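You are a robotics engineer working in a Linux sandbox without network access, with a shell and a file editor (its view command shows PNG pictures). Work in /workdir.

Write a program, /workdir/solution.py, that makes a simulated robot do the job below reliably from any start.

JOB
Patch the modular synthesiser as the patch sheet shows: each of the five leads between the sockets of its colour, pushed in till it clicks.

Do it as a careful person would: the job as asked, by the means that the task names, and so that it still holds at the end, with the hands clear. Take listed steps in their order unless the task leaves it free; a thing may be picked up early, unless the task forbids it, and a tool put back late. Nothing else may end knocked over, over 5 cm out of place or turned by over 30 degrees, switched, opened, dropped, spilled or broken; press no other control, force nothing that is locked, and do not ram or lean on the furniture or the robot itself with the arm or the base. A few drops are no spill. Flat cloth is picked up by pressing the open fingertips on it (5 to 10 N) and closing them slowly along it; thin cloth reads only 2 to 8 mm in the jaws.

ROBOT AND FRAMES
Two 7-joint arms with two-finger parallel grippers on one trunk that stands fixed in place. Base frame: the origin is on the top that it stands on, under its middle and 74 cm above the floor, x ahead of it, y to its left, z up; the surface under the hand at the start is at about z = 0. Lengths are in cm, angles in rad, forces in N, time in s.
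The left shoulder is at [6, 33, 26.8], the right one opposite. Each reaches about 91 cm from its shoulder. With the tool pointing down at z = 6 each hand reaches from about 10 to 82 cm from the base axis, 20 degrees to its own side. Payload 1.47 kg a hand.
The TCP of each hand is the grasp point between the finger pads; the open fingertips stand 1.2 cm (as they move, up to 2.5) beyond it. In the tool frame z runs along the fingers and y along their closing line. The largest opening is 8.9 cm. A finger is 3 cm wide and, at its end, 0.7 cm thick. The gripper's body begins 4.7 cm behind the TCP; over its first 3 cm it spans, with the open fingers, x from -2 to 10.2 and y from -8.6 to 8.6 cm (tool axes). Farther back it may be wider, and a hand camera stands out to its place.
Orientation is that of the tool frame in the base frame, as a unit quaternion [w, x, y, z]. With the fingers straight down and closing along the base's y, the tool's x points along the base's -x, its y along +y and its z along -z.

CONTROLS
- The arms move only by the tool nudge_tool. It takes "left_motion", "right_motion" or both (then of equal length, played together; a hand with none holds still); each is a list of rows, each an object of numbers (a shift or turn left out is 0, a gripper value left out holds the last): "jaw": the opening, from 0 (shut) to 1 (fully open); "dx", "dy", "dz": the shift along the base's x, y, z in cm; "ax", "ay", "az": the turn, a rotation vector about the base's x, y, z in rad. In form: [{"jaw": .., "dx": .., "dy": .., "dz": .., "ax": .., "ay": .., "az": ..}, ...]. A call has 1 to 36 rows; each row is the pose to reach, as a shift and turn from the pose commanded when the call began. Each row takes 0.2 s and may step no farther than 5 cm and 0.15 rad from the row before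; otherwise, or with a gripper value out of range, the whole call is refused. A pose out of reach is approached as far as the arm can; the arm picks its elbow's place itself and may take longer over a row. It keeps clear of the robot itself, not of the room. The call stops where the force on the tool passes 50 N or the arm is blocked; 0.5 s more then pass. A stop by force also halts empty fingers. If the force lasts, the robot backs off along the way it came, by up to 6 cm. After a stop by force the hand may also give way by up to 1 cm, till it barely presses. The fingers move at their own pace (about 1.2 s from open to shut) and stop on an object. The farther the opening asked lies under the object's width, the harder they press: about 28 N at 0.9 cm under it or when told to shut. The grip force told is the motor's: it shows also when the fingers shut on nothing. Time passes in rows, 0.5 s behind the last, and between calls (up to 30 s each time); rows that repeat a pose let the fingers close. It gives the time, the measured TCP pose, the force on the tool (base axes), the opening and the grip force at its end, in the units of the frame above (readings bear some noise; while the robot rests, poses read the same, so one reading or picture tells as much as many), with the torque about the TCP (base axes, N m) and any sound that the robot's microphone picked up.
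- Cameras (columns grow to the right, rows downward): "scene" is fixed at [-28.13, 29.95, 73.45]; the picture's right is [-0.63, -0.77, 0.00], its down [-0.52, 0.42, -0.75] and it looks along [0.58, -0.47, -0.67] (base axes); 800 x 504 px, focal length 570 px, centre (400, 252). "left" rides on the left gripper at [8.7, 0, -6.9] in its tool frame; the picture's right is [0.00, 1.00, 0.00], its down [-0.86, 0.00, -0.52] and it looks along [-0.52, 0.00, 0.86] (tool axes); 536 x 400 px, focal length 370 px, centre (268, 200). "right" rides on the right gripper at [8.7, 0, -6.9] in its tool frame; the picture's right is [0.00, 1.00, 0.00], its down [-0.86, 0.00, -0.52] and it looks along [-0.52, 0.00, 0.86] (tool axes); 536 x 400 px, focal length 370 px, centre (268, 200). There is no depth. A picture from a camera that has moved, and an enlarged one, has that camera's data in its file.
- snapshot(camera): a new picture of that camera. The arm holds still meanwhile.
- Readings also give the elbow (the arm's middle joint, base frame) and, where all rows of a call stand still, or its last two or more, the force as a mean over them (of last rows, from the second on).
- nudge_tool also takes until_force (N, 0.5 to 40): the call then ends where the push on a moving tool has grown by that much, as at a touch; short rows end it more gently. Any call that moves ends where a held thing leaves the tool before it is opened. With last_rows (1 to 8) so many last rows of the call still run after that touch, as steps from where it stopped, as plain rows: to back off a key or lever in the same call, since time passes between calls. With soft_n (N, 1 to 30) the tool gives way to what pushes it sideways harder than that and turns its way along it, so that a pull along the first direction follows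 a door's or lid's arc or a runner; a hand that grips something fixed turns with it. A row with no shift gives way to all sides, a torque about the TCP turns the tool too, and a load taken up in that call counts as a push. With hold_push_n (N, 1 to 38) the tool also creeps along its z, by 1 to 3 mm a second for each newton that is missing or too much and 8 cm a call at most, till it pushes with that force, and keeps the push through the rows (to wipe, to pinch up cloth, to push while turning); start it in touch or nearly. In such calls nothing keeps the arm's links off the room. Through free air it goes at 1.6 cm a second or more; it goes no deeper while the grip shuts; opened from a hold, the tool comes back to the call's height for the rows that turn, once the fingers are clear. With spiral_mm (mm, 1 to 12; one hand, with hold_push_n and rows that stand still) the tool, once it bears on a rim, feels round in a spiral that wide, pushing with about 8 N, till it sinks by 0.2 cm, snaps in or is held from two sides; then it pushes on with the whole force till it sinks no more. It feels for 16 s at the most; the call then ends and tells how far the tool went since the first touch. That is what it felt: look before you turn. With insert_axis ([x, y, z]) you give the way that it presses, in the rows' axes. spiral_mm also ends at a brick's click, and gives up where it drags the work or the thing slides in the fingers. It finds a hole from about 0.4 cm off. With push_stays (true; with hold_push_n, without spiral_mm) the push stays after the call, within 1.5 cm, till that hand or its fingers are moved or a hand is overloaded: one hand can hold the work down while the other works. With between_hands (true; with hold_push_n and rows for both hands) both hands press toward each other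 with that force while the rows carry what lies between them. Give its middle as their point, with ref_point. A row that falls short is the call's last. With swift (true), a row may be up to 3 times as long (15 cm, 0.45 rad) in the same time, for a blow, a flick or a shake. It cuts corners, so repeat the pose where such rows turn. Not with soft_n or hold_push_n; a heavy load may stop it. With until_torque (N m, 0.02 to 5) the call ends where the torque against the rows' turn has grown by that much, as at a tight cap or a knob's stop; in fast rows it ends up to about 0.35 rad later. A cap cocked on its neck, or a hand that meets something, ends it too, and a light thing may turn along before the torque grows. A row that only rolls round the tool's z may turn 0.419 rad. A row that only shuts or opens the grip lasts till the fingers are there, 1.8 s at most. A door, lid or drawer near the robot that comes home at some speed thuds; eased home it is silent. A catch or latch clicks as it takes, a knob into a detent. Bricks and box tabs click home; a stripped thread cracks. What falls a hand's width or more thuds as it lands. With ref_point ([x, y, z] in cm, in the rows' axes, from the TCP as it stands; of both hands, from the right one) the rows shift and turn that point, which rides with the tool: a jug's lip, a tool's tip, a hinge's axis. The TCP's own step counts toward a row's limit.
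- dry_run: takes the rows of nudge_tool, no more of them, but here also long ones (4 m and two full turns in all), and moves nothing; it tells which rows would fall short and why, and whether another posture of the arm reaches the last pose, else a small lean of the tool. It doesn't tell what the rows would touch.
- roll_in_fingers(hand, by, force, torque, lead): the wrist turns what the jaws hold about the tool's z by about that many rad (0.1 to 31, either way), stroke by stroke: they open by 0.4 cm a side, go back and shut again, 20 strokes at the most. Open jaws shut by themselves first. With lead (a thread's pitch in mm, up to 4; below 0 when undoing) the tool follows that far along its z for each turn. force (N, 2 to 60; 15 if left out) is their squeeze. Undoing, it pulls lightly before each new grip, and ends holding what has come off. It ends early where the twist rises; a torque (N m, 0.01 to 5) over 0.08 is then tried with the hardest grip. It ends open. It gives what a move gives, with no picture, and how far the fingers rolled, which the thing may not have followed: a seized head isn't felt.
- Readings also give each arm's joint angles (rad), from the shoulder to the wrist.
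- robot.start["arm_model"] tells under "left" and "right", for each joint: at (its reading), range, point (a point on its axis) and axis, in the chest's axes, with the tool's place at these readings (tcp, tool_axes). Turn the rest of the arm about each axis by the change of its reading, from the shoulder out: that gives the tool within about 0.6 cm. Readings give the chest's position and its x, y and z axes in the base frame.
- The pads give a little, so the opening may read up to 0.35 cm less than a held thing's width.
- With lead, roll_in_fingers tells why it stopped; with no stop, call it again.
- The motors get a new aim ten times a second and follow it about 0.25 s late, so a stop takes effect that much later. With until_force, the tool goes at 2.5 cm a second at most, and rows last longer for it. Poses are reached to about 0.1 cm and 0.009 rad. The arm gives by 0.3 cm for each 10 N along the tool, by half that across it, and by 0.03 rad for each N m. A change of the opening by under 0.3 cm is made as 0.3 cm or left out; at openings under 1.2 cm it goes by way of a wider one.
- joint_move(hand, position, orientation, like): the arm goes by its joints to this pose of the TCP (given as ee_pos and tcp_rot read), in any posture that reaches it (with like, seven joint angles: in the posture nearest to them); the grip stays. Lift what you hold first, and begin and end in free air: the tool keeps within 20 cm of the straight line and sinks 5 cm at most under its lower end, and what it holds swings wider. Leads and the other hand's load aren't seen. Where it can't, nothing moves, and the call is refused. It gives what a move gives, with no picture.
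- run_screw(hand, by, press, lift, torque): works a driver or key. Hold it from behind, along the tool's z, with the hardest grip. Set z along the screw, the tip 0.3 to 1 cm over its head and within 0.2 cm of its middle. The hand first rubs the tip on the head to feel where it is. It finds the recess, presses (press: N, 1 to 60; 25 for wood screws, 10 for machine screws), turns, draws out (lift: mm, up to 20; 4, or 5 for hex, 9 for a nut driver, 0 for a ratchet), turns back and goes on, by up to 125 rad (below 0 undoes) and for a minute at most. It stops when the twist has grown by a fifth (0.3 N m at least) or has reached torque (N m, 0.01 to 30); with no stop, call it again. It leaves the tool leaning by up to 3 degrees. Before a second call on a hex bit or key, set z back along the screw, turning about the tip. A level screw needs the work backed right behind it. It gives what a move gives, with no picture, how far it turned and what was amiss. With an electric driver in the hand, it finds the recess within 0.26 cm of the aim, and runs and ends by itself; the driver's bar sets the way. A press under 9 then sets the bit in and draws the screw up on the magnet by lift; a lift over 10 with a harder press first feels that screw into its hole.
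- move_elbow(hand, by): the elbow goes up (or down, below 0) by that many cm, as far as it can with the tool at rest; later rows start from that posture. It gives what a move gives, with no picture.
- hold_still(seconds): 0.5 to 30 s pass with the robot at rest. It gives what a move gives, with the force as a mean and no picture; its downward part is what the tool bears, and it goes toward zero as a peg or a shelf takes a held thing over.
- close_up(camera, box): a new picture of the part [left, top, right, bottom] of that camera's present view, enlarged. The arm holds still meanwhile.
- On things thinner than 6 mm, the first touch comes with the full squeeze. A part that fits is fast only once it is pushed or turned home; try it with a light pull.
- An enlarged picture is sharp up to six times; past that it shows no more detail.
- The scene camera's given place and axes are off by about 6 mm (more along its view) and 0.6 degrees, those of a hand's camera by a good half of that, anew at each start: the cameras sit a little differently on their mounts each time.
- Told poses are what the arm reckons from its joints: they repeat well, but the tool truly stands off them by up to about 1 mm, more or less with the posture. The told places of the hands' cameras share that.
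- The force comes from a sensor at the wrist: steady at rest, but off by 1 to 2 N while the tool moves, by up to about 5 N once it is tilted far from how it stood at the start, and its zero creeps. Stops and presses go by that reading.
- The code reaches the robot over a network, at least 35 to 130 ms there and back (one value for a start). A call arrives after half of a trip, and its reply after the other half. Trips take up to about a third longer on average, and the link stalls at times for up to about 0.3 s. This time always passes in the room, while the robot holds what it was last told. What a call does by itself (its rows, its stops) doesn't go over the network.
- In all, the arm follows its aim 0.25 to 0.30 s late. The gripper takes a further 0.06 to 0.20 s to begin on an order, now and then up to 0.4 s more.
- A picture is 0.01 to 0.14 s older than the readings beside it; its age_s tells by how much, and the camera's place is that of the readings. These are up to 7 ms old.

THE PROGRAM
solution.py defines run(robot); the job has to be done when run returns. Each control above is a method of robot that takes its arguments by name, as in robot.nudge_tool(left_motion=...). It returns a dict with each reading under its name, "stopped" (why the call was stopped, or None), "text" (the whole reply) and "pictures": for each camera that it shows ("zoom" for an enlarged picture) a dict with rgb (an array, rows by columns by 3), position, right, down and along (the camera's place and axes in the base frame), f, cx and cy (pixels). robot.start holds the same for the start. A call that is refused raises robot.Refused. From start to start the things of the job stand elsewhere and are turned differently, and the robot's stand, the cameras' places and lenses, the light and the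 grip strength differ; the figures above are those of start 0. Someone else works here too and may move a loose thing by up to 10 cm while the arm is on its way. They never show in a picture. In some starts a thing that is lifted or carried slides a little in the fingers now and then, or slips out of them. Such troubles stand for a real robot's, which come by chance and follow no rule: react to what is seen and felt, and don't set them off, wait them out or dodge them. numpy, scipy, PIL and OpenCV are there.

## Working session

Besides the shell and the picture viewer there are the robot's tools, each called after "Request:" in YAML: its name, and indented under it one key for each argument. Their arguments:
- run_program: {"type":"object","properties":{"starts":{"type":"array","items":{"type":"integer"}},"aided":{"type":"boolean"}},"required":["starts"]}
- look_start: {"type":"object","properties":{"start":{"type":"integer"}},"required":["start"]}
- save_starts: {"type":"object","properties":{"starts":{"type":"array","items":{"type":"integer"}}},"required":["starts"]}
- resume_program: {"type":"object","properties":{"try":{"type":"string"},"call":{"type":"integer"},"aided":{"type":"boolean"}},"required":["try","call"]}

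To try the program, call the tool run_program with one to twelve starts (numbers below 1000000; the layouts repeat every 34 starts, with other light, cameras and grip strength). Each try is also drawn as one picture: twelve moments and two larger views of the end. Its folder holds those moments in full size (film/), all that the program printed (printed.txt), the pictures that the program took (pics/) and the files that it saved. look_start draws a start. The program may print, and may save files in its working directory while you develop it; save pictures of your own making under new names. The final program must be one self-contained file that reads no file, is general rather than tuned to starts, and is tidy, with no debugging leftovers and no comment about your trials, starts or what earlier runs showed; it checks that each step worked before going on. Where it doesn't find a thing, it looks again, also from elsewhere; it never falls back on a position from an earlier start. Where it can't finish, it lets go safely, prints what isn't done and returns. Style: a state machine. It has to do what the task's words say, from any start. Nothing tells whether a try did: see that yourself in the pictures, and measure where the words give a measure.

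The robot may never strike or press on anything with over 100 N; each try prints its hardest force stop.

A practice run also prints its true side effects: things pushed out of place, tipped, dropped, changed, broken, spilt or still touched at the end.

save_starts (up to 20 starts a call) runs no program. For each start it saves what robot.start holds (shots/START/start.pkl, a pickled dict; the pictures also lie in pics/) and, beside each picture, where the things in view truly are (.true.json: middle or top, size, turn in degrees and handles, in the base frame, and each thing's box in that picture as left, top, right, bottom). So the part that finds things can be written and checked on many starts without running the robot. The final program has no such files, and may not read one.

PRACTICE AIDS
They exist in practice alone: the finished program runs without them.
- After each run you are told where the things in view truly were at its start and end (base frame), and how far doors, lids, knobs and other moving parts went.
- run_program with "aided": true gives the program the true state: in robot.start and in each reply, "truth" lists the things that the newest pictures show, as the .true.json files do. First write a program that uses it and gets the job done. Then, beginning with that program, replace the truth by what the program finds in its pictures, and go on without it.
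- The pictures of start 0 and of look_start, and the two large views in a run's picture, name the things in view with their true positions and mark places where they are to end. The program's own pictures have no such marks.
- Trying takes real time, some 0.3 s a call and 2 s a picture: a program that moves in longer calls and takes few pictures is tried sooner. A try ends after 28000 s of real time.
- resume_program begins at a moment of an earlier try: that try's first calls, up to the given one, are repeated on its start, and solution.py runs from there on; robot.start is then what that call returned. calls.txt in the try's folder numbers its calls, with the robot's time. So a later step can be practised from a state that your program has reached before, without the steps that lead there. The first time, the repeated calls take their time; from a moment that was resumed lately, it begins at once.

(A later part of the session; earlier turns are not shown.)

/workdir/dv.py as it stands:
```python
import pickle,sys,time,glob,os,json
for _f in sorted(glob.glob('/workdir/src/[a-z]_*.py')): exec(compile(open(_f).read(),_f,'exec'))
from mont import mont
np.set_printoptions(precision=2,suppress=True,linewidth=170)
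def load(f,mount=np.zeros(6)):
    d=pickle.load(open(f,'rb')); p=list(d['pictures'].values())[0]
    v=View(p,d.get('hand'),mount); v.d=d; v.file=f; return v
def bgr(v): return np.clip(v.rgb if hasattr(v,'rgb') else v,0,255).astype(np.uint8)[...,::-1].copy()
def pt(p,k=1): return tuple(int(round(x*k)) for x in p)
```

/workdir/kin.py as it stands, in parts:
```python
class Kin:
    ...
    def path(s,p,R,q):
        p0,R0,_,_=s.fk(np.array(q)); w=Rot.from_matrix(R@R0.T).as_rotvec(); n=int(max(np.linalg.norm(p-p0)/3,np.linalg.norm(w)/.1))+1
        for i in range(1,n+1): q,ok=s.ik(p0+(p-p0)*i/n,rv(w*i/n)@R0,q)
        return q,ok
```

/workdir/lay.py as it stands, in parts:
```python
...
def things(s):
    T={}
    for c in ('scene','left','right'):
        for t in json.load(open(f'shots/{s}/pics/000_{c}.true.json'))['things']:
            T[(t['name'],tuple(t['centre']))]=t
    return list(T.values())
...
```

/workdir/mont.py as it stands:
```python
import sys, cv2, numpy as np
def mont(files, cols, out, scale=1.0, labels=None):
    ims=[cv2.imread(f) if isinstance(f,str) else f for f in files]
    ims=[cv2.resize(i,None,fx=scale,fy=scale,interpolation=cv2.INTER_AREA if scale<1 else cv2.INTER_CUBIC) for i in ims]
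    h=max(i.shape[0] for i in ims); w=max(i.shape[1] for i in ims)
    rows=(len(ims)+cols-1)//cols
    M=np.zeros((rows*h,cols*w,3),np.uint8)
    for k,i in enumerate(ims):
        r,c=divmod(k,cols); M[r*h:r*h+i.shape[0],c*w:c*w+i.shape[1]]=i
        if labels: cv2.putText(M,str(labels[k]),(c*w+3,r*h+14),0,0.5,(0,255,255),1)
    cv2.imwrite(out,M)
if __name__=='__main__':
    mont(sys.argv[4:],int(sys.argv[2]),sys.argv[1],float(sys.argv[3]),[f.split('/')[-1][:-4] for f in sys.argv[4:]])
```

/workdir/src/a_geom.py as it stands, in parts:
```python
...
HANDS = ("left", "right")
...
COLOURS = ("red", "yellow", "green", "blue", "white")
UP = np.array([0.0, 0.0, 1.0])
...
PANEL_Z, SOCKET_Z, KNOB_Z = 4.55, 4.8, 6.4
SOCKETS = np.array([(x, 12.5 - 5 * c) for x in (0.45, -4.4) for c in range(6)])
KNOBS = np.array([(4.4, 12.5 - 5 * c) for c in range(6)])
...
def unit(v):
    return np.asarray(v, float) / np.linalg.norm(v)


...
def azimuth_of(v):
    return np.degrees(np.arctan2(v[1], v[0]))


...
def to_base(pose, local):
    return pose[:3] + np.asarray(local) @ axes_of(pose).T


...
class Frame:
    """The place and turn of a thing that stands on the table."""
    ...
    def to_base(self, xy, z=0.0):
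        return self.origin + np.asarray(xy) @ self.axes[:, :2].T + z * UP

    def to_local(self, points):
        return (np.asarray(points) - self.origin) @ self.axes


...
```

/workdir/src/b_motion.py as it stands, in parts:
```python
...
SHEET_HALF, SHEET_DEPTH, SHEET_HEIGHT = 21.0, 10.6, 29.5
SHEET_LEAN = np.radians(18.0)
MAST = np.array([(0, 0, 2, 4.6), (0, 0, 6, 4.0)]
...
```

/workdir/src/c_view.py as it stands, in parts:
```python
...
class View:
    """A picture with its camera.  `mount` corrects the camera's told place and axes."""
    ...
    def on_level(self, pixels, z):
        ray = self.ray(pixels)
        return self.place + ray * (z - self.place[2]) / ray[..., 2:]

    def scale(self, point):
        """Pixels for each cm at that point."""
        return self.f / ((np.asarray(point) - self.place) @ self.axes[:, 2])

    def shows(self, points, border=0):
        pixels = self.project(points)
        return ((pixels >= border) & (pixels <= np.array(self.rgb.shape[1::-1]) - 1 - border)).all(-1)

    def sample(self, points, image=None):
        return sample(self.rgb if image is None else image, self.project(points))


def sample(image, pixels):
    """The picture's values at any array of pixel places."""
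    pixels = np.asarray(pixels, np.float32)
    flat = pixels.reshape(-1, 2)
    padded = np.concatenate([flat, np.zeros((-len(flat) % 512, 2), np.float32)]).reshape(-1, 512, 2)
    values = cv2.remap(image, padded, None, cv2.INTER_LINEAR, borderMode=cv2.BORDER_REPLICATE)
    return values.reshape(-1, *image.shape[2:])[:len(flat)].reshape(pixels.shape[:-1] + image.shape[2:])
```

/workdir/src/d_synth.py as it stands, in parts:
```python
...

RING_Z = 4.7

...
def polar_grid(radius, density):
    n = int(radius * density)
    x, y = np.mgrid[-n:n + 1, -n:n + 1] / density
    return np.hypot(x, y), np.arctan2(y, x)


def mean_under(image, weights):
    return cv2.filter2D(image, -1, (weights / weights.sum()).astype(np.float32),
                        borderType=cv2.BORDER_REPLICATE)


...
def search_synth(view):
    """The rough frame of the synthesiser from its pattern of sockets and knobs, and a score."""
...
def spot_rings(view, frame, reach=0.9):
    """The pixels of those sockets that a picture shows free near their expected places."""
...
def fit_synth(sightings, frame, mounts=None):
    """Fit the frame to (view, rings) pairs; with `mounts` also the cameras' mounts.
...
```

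```bash
cd /workdir; cat runs/014_start0/log.txt; python3 - <<'EOF'
import sys; sys.path.insert(0,'/workdir')
from dv import *
fs=sorted(glob.glob('runs/014_start0/*.pkl'))
mont([bgr(load(f)) for f in fs],5,'tmp/m.png',.65,[f.split('/')[2] for f in fs])
EOF
```

```text
left [-0.27 -0.86  0.02  2.28  0.01  1.72  0.53] [ 26.99  38.    38.03 404.92  -0.09  -0.21]
right [-0.26 -0.86  0.01  2.28  0.01  1.72  0.54] [ 26.95 -38.03  37.99 314.82   0.06   0.15]
[ 23.31 -20.42   0.  ] 9.40676588299577 0.8697295 12
touch (-2, 0) 4.81
the right hand has no clear way
left 0 the left hand has no clear way
left 180 the left hand has no clear way
116.2
```

View /workdir/tmp/m.png

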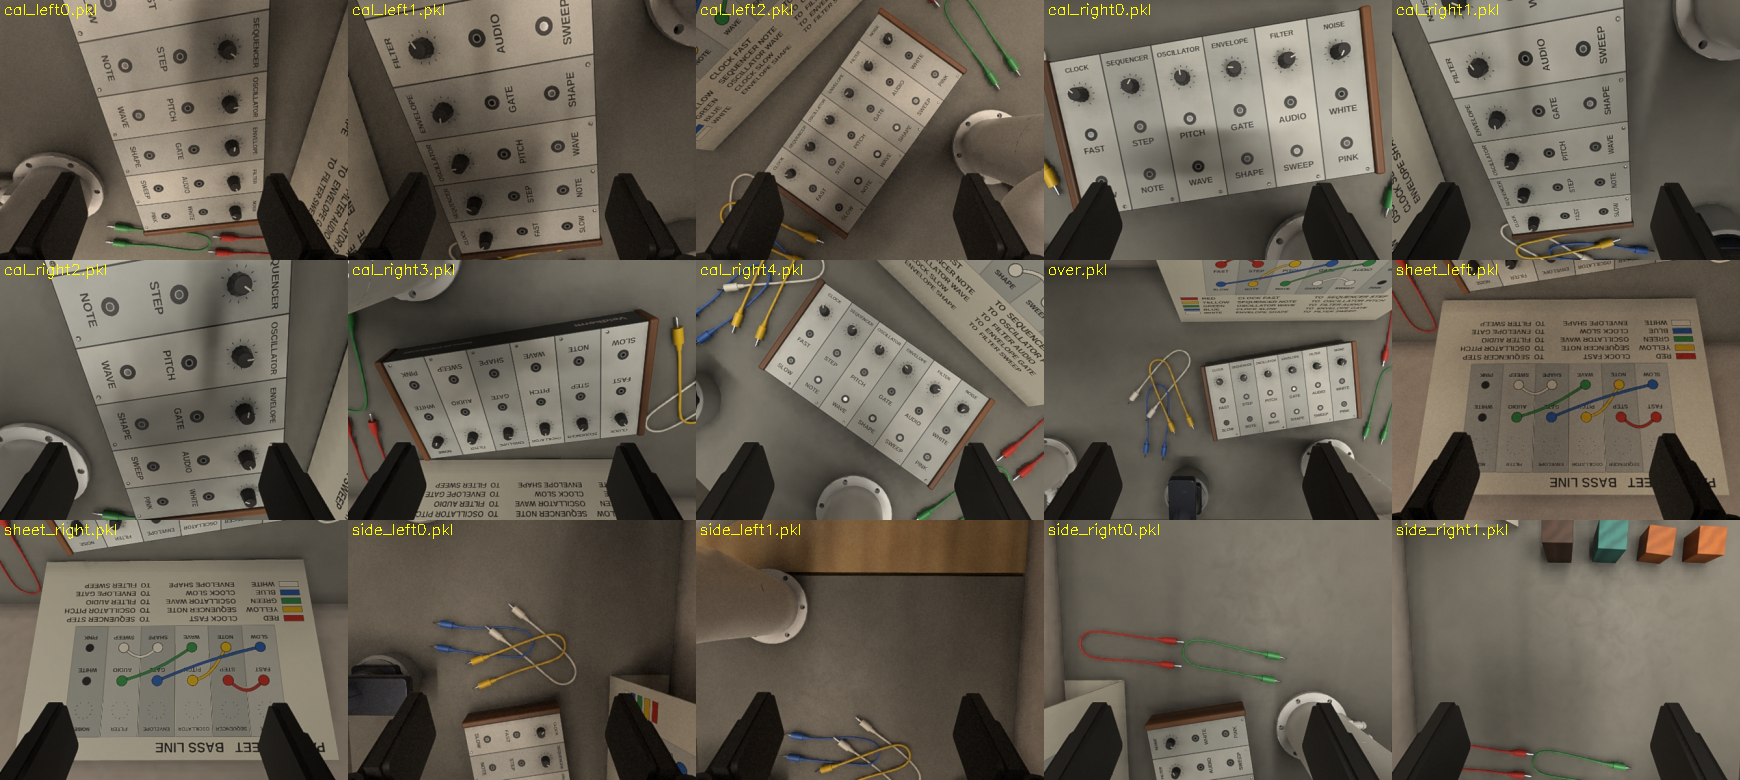

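```bash
cd /workdir && sed -i 's/^RING_Z = 4.7$//; s/RING_Z/PANEL_Z/g' src/d_synth.py && sed -i 's/^PANEL_Z, SOCKET_Z, KNOB_Z = .*/PANEL_Z, KNOB_Z = 4.8, 6.4/' src/a_geom.py && cat > t7.py <<'EOF'
from dv import *
import dv
for run in sys.argv[1:]:
    V=[load(f) for f in sorted(glob.glob(run+'/cal_*.pkl'))+[run+'/over.pkl']]
    fr,sc=search_synth(V[-1])
    S=[(v,spot_rings(v,fr)) for v in V]
    t=time.time(); fr,m,n=fit_synth(S,fr,{h:np.zeros(6) for h in HANDS}); print(time.time()-t,fr.origin,fr.yaw,n,sum(len(r) for v,r in S))
    for h in m: print(h,m[h][:3],np.degrees(m[h][3:]))
    R={i:[] for i in range(12)}
    for v,r in S:
        e=np.array([fr.to_local(v.on_level(p,4.8))[:2]-SOCKETS[i] for i,p in r.items()])
        for i,x in zip(r,e): R[i].append(x)
        print(v.file[-14:],len(r),e.mean(0),e.std(0))
    print(np.array([np.median(R[i],0) for i in range(12)]).T)
    print([fr.to_local(t['centre'])[:2] for t in V[-1].d['truth'] if 'knob' in t['name']])
    # free z
    for z in(4.6,4.7,4.8,4.9,5.0):
        dv.PANEL_Z=z; f2,m2,n=fit_synth(S,fr,m); e=np.concatenate([[f2.to_local(v.on_level(p,z))[:2]-SOCKETS[i] for i,p in r.items()] for v,r in S]); print(z,'%.4f'%np.abs(e).mean(),m2['left'][:3],m2['right'][:3])
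    dv.PANEL_Z=4.8
EOF
python3 t7.py runs/014_start0
```

```text
0.16562318801879883 [ 23.72 -20.52   0.  ] 9.494163038954134 99 99
left [ 0.13 -0.02 -0.6 ] [ 0.   -0.18 -0.31]
right [ 0.34 -0.28  0.1 ] [ 0.08 -0.19 -0.11]
/cal_left0.pkl 10 [-0.06  0.01] [0.02 0.01]
/cal_left1.pkl 10 [-0.04 -0.  ] [0.02 0.02]
/cal_left2.pkl 12 [-0.02 -0.  ] [0.02 0.01]
cal_right0.pkl 11 [0.02 0.02] [0.02 0.  ]
cal_right1.pkl 10 [ 0.02 -0.02] [0.02 0.02]
cal_right2.pkl 10 [ 0.   -0.02] [0.03 0.01]
cal_right3.pkl 12 [0.02 0.01] [0.02 0.01]
cal_right4.pkl 12 [ 0.03 -0.02] [0.03 0.  ]
tart0/over.pkl 12 [0.   0.02] [0.03 0.  ]
[[ 0.04  0.03  0.03  0.03  0.03  0.03 -0.02 -0.02 -0.02 -0.02 -0.02 -0.02]
 [-0.01  0.    0.    0.01  0.02  0.02 -0.02 -0.01  0.    0.01  0.01  0.  ]]
[array([ 4.41, 12.56])]
4.6 0.0277 [ 0.12 -0.23 -0.37] [ 0.35 -0.43  0.3 ]
4.7 0.0235 [ 0.13 -0.13 -0.48] [ 0.34 -0.35  0.2 ]
4.8 0.0224 [ 0.13 -0.02 -0.6 ] [ 0.34 -0.28  0.1 ]
4.9 0.0243 [ 0.13  0.08 -0.71] [ 0.34 -0.21 -0.01]
5.0 0.0275 [ 0.14  0.18 -0.82] [ 0.33 -0.13 -0.11]
```

```bash
cd /workdir && sed -i 's/for x in (0.45, -4.4)/for x in (0.48, -4.42)/' src/a_geom.py && cat > t8.py <<'EOF'
from dv import *
v=load('runs/014_start0/sheet_right.pkl',np.r_[.34,-.28,.1,np.radians([.08,-.19,-.11])])
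T=[t for t in v.d['truth'] if 'sheet' in t['name']]; print(T)
ims=[]
for lam in(10,15,20):
    l=np.radians(lam); fr=Frame(38.8,-20.1,1.0); S=12
    s=np.arange(33,-2,-1/S); y=np.arange(23,-23,-1/S)
    P=fr.to_base(np.stack(np.broadcast_arrays(s[:,None]*np.sin(l),y[None]),-1))+(s*np.cos(l))[:,None,None]*UP
    im=bgr(v.sample(P)*1.5)
    for yy in(-21,21): cv2.line(im,(int((23-yy)*S),0),(int((23-yy)*S),500),(0,0,255),1)
    for ss in(0,10,20,30): cv2.line(im,(0,int((33-ss)*S)),(20,int((33-ss)*S)),(0,0,255),1)
    ims.append(im)
mont(ims,3,'tmp/m.png')
EOF
python3 t8.py
```

```text
[]
```

View /workdir/tmp/m.png

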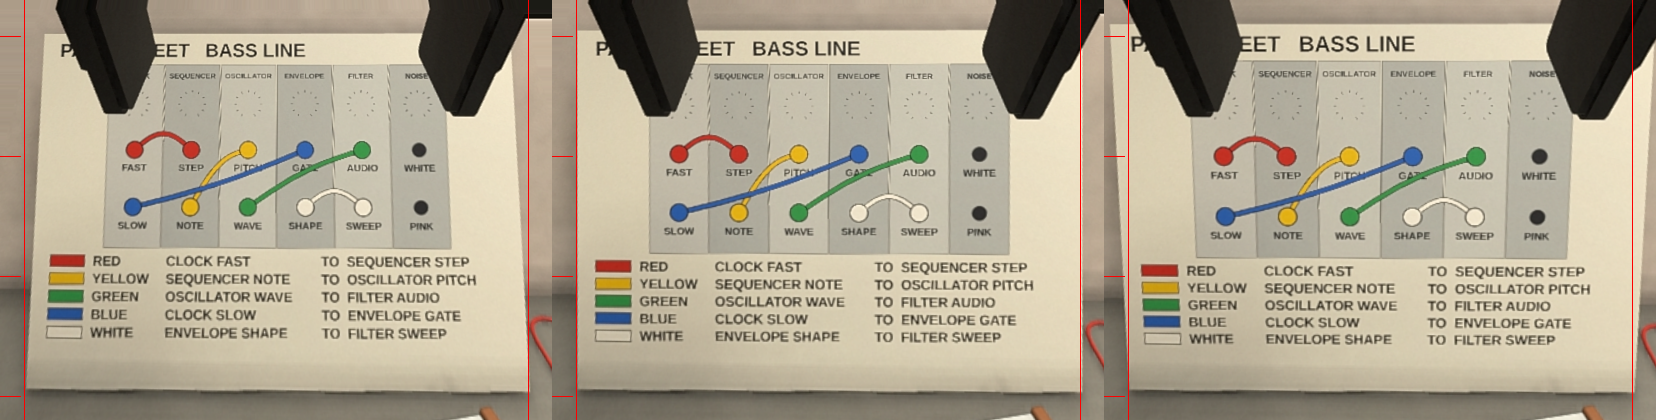

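```bash
cd /workdir && sed -i 's/SHEET_LEAN = np.radians(18.0)/SHEET_LEAN = np.radians(15.0)/' src/b_motion.py && python3 mont.py tmp/m.png 4 .8 runs/006_start5/a0.png runs/006_start5/a1.png runs/006_start5/a2.png runs/006_start5/as.png; python3 - <<'EOF'
import pickle
for n in('a0','a1','a2'):
    d=pickle.load(open(f'/workdir/runs/006_start5/{n}.pkl','rb')); print([t for t in d['truth'] if t['name']=='yellow mini plug'])
EOF
```

```text
[{'name': 'yellow mini plug', 'centre': [19.7, 7.2, 50.9], 'size': [1.3, 1.3, 4.6], 'yaw': -127.0, 'tilt': 93, 'foot_top_z': [50.0, 51.9]}, {'name': 'yellow mini plug', 'centre': [26.6, 1.9, 23.2], 'size': [1.3, 1.3, 4.6], 'yaw': 59.0, 'tilt': 3, 'foot_top_z': [20.9, 25.6]}]
[{'name': 'yellow mini plug', 'centre': [19.7, 7.2, 50.9], 'size': [1.3, 1.3, 4.6], 'yaw': -127.0, 'tilt': 93, 'foot_top_z': [50.0, 51.9]}, {'name': 'yellow mini plug', 'centre': [26.8, 1.9, 23.3], 'size': [1.3, 1.3, 4.6], 'yaw': 59.0, 'tilt': 6, 'foot_top_z': [20.9, 25.7]}]
[{'name': 'yellow mini plug', 'centre': [19.7, 7.2, 50.9], 'size': [1.3, 1.3, 4.6], 'yaw': -127.0, 'tilt': 93, 'foot_top_z': [50.0, 51.9]}, {'name': 'yellow mini plug', 'centre': [26.9, 2.2, 23.3], 'size': [1.3, 1.3, 4.6], 'yaw': 58.0, 'tilt': 4, 'foot_top_z': [20.9, 25.6]}]
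```

View /workdir/tmp/m.png

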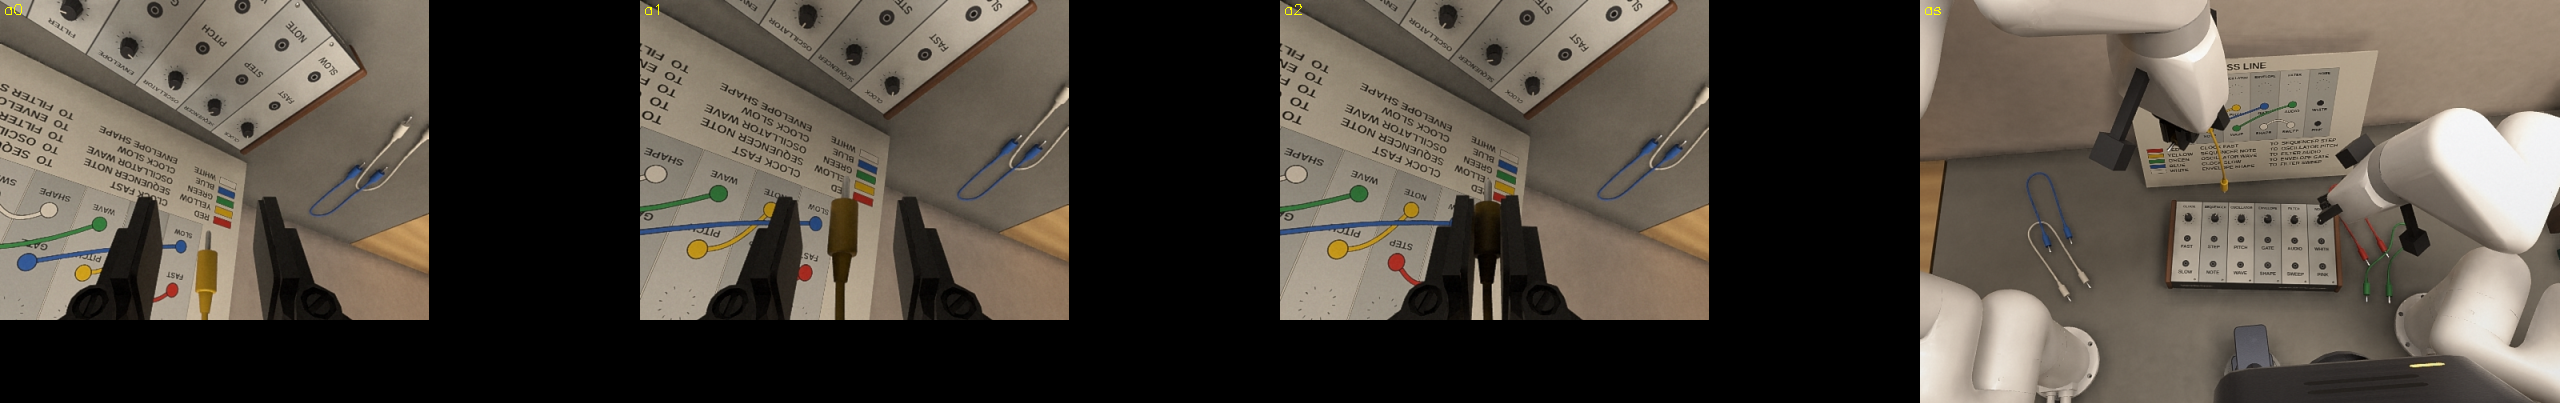

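```bash
cd /workdir/src && cat > e_sheet.py <<'EOF'


# -------------------------------------------------- reading the patch sheet

# The spots of the sheet's diagram: how far up its face, and how far to the left.
SHEET_SPOTS = np.c_[SOCKETS[:, 0] + 19.7, SOCKETS[:, 1]]
# The inks, as shares of the paper's red, green and blue.
INKS = {"red": (0.85, 0.22, 0.2), "yellow": (1.0, 0.8, 0.17), "green": (0.27, 0.65, 0.38),
        "blue": (0.2, 0.43, 0.88), "white": (1.0, 1.0, 1.0), None: (0.2, 0.2, 0.23)}


def on_sheet(places, spots):
    """Where spots of the face lie, for sheets at places (x, y, yaw)."""
    places = np.asarray(places, float)[..., None, :]
    c, s = np.cos(np.radians(places[..., 2])), np.sin(np.radians(places[..., 2]))
    back, left = spots[:, 0] * np.sin(SHEET_LEAN), spots[:, 1]
    return np.stack(np.broadcast_arrays(places[..., 0] + c * back - s * left,
                                        places[..., 1] + s * back + c * left,
                                        spots[:, 0] * np.cos(SHEET_LEAN)), -1)


def read_sheet(view):
    """The sheet's frame and the two sockets of each colour, or None."""
    density = 0.95 * view.scale(view.place + view.axes[:, 2] * (42 - view.place[0]) / view.axes[0, 2])
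    logs = np.log(view.rgb + 15)
    r, angle = polar_grid(1.4, density)
    middle = mean_under(logs, r < 0.5)
    steps = [np.linalg.norm(middle - mean_under(logs, (r > 0.9) & (r < 1.3) & (np.cos(angle - a) > 0.8)),
                            axis=-1) for a in np.arange(6) * np.pi / 3]
    discs = np.minimum(np.sort(steps, 0)[1], 0.4)

    place = np.array([38.0, -5.0, 0.0])
    for spans, pitch in (((12, 36, 20), (0.7, 0.4, 2.5)), ((1.0, 0.6, 3), (0.15, 0.1, 0.5))):
        places = place + np.stack(np.meshgrid(*[np.arange(-a, a + b, b) for a, b in zip(spans, pitch)]),
                                  -1).reshape(-1, 3)
        spots = on_sheet(places, SHEET_SPOTS)
        scores = (view.sample(spots, discs) * view.shows(spots, 3)).mean(1)
        place = places[scores.argmax()]
    if scores.max() < 0.27:
        return None

    smooth = cv2.GaussianBlur(view.rgb, (0, 0), 0.15 * density)
    margins = on_sheet(place, np.array([(s, y) for s in (13.5, 15, 16.5) for y in (-17, 17)]))
    paper = np.percentile(view.sample(margins, smooth), 70, axis=0)
    seen = np.log((view.sample(on_sheet(place, SHEET_SPOTS), smooth) + 15) / (paper + 15))
    inks = np.log((np.array(list(INKS.values())) * paper + 15) / (paper + 15))
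    change = seen[:, None] - inks
    change -= 0.5 * change.mean(-1, keepdims=True)
    names = [list(INKS)[i] for i in np.linalg.norm(change, axis=-1).argmin(1)]
    patch = {colour: [i for i, name in enumerate(names) if name == colour] for colour in COLOURS}
    if any(len(ends) != 2 for ends in patch.values()):
        return None
    return Frame(*place), patch
EOF
cd /workdir && cat > t9.py <<'EOF'
from dv import *
from lay import things
for f in sorted(glob.glob('runs/01[4-9]*/sheet_*.pkl')):
    t=time.time(); r=read_sheet(load(f)); print(f,r and (r[0].origin,r[0].yaw,r[1]),time.time()-t)
L={}
for s in range(34):
    d=pickle.load(open(f'shots/{s}/start.pkl','rb')); v=View(d['pictures']['scene'],'scene')
    fr,sc=search_synth(v); T=things(s)
    kn=[fr.to_local(t['centre'])[:2] for t in T if 'knob' in t['name']]
    sh=[t for t in T if t['name']=='patch sheet']
    plugs={}
    for c in COLOURS:
        P=[(np.array(t['centre']),t['yaw']+270) for t in T if t['name']==c+' mini plug']
        P=[p for i,p in enumerate(P) if all(np.linalg.norm(p[0]-q[0])>1 for q in P[:i])]
        l=[t for t in T if t['name']==c+' mini lead']
        if len(P)<2 and l:
            C=np.array(l[0]['corners']); o=np.argsort(C[:,0]); e=C[o[:2]]; dvec=unit((e.mean(0)-C[o[2:]].mean(0))*[1,1,0])
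            P=[(x+2.2*dvec,azimuth_of(dvec)) for x in e]
        plugs[c]=P
    L[s]=dict(synth=(*fr.origin[:2],fr.yaw),sheet=(sh[0]['centre'][0]-5.3,sh[0]['centre'][1],sh[0]['yaw']+90) if sh else None,plugs=plugs)
    print(s,'%.2f'%sc,np.array(L[s]['synth']),kn[:1],L[s]['sheet'] and np.array(L[s]['sheet']),[len(p) for p in plugs.values()])
pickle.dump(L,open('tmp/layouts.pkl','wb'))
EOF
python3 t9.py
```

```text
runs/014_start0/sheet_left.pkl (array([ 38.8, -19.9,   0. ]), np.float64(-0.5), {'red': [0, 1], 'yellow': [2, 7], 'green': [4, 8], 'blue': [3, 6], 'white': [9, 10]}) 0.43021488189697266
runs/014_start0/sheet_right.pkl (array([ 39.35, -20.3 ,   0.  ]), np.float64(1.0), {'red': [0, 1], 'yellow': [2, 7], 'green': [4, 8], 'blue': [3, 6], 'white': [9, 10]}) 0.3523440361022949
0 0.96 [ 25.   -21.17   9.  ] [array([ 3.14, 13.44])] [ 38.8 -20.    1. ] [2, 2, 2, 2, 2]
1 0.94 [26.17 -6.5   1.  ] [array([ 4.27, -9.48])] [ 38.5 -13.7   1. ] [2, 2, 2, 2, 2]
2 0.98 [22.67  1.33  4.  ] [array([ 3.98, -2.32])] [34.  -0.5  0. ] [2, 2, 2, 2, 2]
3 0.97 [20.5   4.17 -4.  ] [array([ 3.98, -2.4 ])] [33.9  2.2  1. ] [2, 2, 2, 2, 0]
4 0.94 [23.33 -0.67 -4.  ] [array([ 6.39, -8.71])] [37.2 -1.  -1. ] [2, 2, 2, 2, 2]
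5 0.97 [23.83 -2.17 -7.  ] [] [38.7 -3.7 -1. ] [2, 2, 2, 2, 2]
6 0.97 [ 25.5  -11.17  -7.  ] [array([ 4.25, -8.38])] [ 38.1 -11.    0. ] [2, 2, 2, 2, 2]
7 0.97 [ 24.83 -22.5    1.  ] [] [ 38.1 -21.    0. ] [2, 2, 2, 2, 2]
8 0.98 [17.67 -6.    4.  ] [array([  4.9 , -12.07])] [34.2 -8.7  0. ] [2, 2, 2, 2, 2]
9 0.96 [ 23.83  -9.5  -13.  ] [array([ 4.05, -2.56])] [ 38.1 -11.    0. ] [2, 2, 0, 2, 2]
10 0.94 [ 25.5 -12.   -3. ] [array([ 4.25, -6.49])] [ 39.  -12.2  -1. ] [2, 2, 2, 2, 2]
11 0.97 [26.83 -9.33  4.  ] [array([  4.23, -12.19])] [ 37.6 -11.1   0. ] [2, 2, 2, 2, 2]
12 0.98 [ 24.83  10.5  -10.  ] [] [38.1  9.   0. ] [2, 2, 2, 2, 2]
13 0.98 [22.33 -3.83 -6.  ] [array([ 2.2 , -7.88])] [33.6 -3.8  0. ] [2, 2, 2, 2, 2]
14 0.88 [ 25.17 -10.67   8.  ] [array([  5.05, -11.75])] [ 38.1 -11.    0. ] [2, 0, 2, 2, 2]
15 0.96 [25.17 -2.83  0.  ] [] [38.3 -5.7  1. ] [2, 2, 2, 2, 2]
16 0.96 [23.33 -1.   16.  ] [] [38.1 -1.   0. ] [2, 2, 2, 2, 2]
17 0.96 [ 23.33 -14.33   3.  ] [] [ 38.2 -10.5   2. ] [2, 2, 2, 2, 2]
18 0.96 [24.33 -6.83  2.  ] [] [39.  -4.2  1. ] [2, 2, 2, 2, 2]
19 0.96 [23.33 10.17 -7.  ] [] [38.2  7.8  3. ] [2, 2, 2, 2, 2]
20 0.87 [ 25.17 -20.17   4.  ] [] None [0, 2, 2, 2, 2]
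21 0.93 [ 24.   -10.33  -7.  ] [] [38.7 -9.7 -2. ] [2, 2, 2, 2, 2]
22 0.96 [ 23.   -10.83   2.  ] [] [38.8 -8.8  1. ] [2, 2, 2, 2, 2]
23 0.96 [25.   -2.33 -6.  ] [] [38.2 -4.3  1. ] [2, 2, 2, 2, 2]
24 0.88 [ 24.33 -24.5    3.  ] [array([ 5.59, 13.63])] None [2, 2, 2, 2, 2]
25 0.97 [21.67 -2.17  8.  ] [array([ 5.74, -7.51])] [38.3 -0.1 -1. ] [2, 2, 2, 2, 2]
26 0.97 [ 23.33 -12.5    6.  ] [array([ 4.86, -7.95])] [ 38.7 -12.9  -1. ] [2, 2, 2, 2, 2]
27 0.98 [ 23.   8. -19.] [array([4.18, 2.92])] [38.1  9.   0. ] [2, 2, 2, 2, 2]
28 0.97 [ 25.67 -11.    -6.  ] [array([ 3.99, 13.09])] [ 38.5 -11.4  -1. ] [2, 2, 2, 2, 2]
29 0.90 [24.33 -0.   -8.  ] [array([ 5.67, -6.78])] [39.   1.5  1. ] [2, 2, 2, 2, 2]
30 0.96 [26.  4.  8.] [] [39.2  2.7  0. ] [2, 2, 2, 2, 2]
31 0.96 [ 24.17 -10.33  -8.  ] [] [ 38.6 -10.5   2. ] [2, 2, 2, 2, 2]
32 0.97 [25.83 -8.67 -7.  ] [array([ 4.47, 11.7 ])] None [2, 2, 2, 2, 2]
33 0.89 [ 25.83 -23.17   7.  ] [array([  4.96, -11.83])] [ 38.2 -21.6  -1. ] [2, 2, 0, 2, 2]
```

```bash
cd /workdir && cat > t10.py <<'EOF'
from dv import *
E=np.array([[1,-1,0],[1,1,-2]])/np.array([[2**.5],[6**.5]])
out={c:[] for c in COLOURS}
for f in sorted(glob.glob('runs/01[34]*/over.pkl'))+sorted(glob.glob('runs/014*/side*0.pkl')):
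    v=load(f); F=np.log(v.rgb+12); bg=np.median(F[:260].reshape(-1,3),0)
    print(f,np.exp(bg)-12,E@bg)
    for t in v.d['truth']:
        if 'plug' in t['name'] and v.shows(t['centre'],8):
            x=np.array([v.sample(np.array(t['centre'])+[a,b,0],F)-bg for a in np.arange(-.6,.7,.2) for b in np.arange(-.6,.7,.2)])
            c=t['name'].split()[0]; k=np.argsort(-(x.mean(1) if c=='white' else np.linalg.norm(x@E.T,axis=1)))[:15]; x=x[k].mean(0); ch=E@x
            out[c].append([x.mean(),np.linalg.norm(ch),azimuth_of(ch)])
for c in out: print(c,np.array(out[c]).T,sep='\n')
v=load('runs/014_start0/side_left1.pkl'); F=np.log(v.rgb+12); x=F[20:60,200:400].mean((0,1))-np.median(F[:260].reshape(-1,3),0); print('wood',x.mean(),np.linalg.norm(E@x),azimuth_of(E@x))
v=load('runs/014_start0/side_right1.pkl'); F=np.log(v.rgb+12)
for u in(255,335,410):
    x=F[20:40,u-8:u+8].mean((0,1))-np.median(F[:260].reshape(-1,3),0); print('block',x.mean(),np.linalg.norm(E@x),azimuth_of(E@x))
EOF
python3 t10.py
```

```text
runs/013_start0/over.pkl [98. 94. 83.] [0.03 0.1 ]
runs/013_start10/over.pkl [125. 111.  95.] [0.08 0.16]
runs/013_start12/over.pkl [125. 115.  97.] [0.05 0.16]
runs/013_start19/over.pkl [101.  94.  83.] [0.05 0.12]
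runs/013_start22/over.pkl [127. 114.  97.] [0.07 0.16]
runs/013_start24/over.pkl [98. 85. 73.] [0.09 0.16]
runs/013_start4/over.pkl [156. 141. 125.] [0.07 0.13]
runs/013_start7/over.pkl [107.  97.  82.] [0.06 0.16]
runs/014_start0/over.pkl [98. 93. 82.] [0.03 0.11]
runs/014_start0/side_left0.pkl [82. 73. 61.] [0.07 0.17]
runs/014_start0/side_right0.pkl [112. 106.  94.] [0.04 0.11]
red
[[-0.7  -0.62 -0.47 -0.46 -0.34 -0.37 -0.39 -0.31 -0.58 -0.65 -0.46 -0.47 -0.45]
 [ 0.77  0.83  0.73  0.73  0.76  0.79  0.74  0.77  0.75  0.76  0.83  0.83  0.83]
 [33.06 34.42 31.96 32.18 32.66 32.91 32.42 32.9  32.92 32.67 33.8  33.52 33.81]]
yellow
[[-0.07 -0.07 -0.11 -0.1  -0.32 -0.25 -0.04 -0.04 -0.26 -0.24  0.01  0.06 -0.08 -0.03  0.18  0.18]
 [ 0.86  0.85  0.84  0.86  0.93  0.91  0.84  0.85  0.87  0.91  0.94  0.95  0.83  0.8   0.95  0.91]
 [81.28 81.04 82.42 82.61 81.95 82.26 81.53 81.87 81.6  82.18 82.83 83.1  81.39 81.28 82.9  82.59]]
green
[[ -0.48  -0.43  -0.54  -0.59  -0.8   -0.82  -0.44  -0.38  -0.7   -0.59  -0.44  -0.44  -0.24  -0.21]
 [  0.48   0.48   0.42   0.44   0.43   0.46   0.46   0.46   0.42   0.45   0.47   0.5    0.46   0.47]
 [168.9  169.55 168.42 168.66 165.56 165.52 169.49 169.93 166.34 167.74 169.28 169.63 168.95 169.23]]
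blue
[[  -0.23   -0.23   -0.38   -0.38   -0.47   -0.42   -0.29   -0.24   -0.28   -0.26   -0.23   -0.21   -0.18   -0.01   -0.09]
 [   0.69    0.7     0.72    0.71    0.71    0.68    0.64    0.64    0.64    0.63    0.64    0.66    0.68    0.71    0.73]
 [-115.96 -115.79 -117.2  -116.41 -116.33 -115.72 -115.4  -115.16 -114.67 -114.36 -114.61 -115.19 -115.41 -115.75 -115.84]]
white
[[   0.61    0.59    0.37    0.43    0.69    0.65    0.5    -0.94    0.63    0.61    0.8     0.83]
 [   0.01    0.01    0.01    0.02    0.01    0.02    0.      0.      0.01    0.02    0.01    0.02]
 [ -63.83  -60.75 -100.29 -119.28 -141.35 -130.85  138.17  -60.35 -100.25 -101.93 -103.32 -111.51]]
wood 0.107617535 0.21064959793344426 69.88613551372546
block -0.45226875 0.15559335353378406 38.22109601122589
block 0.08927727 0.37882670873941277 -146.76671106397308
block 0.104821205 0.5247837192092285 54.458274796983446
```

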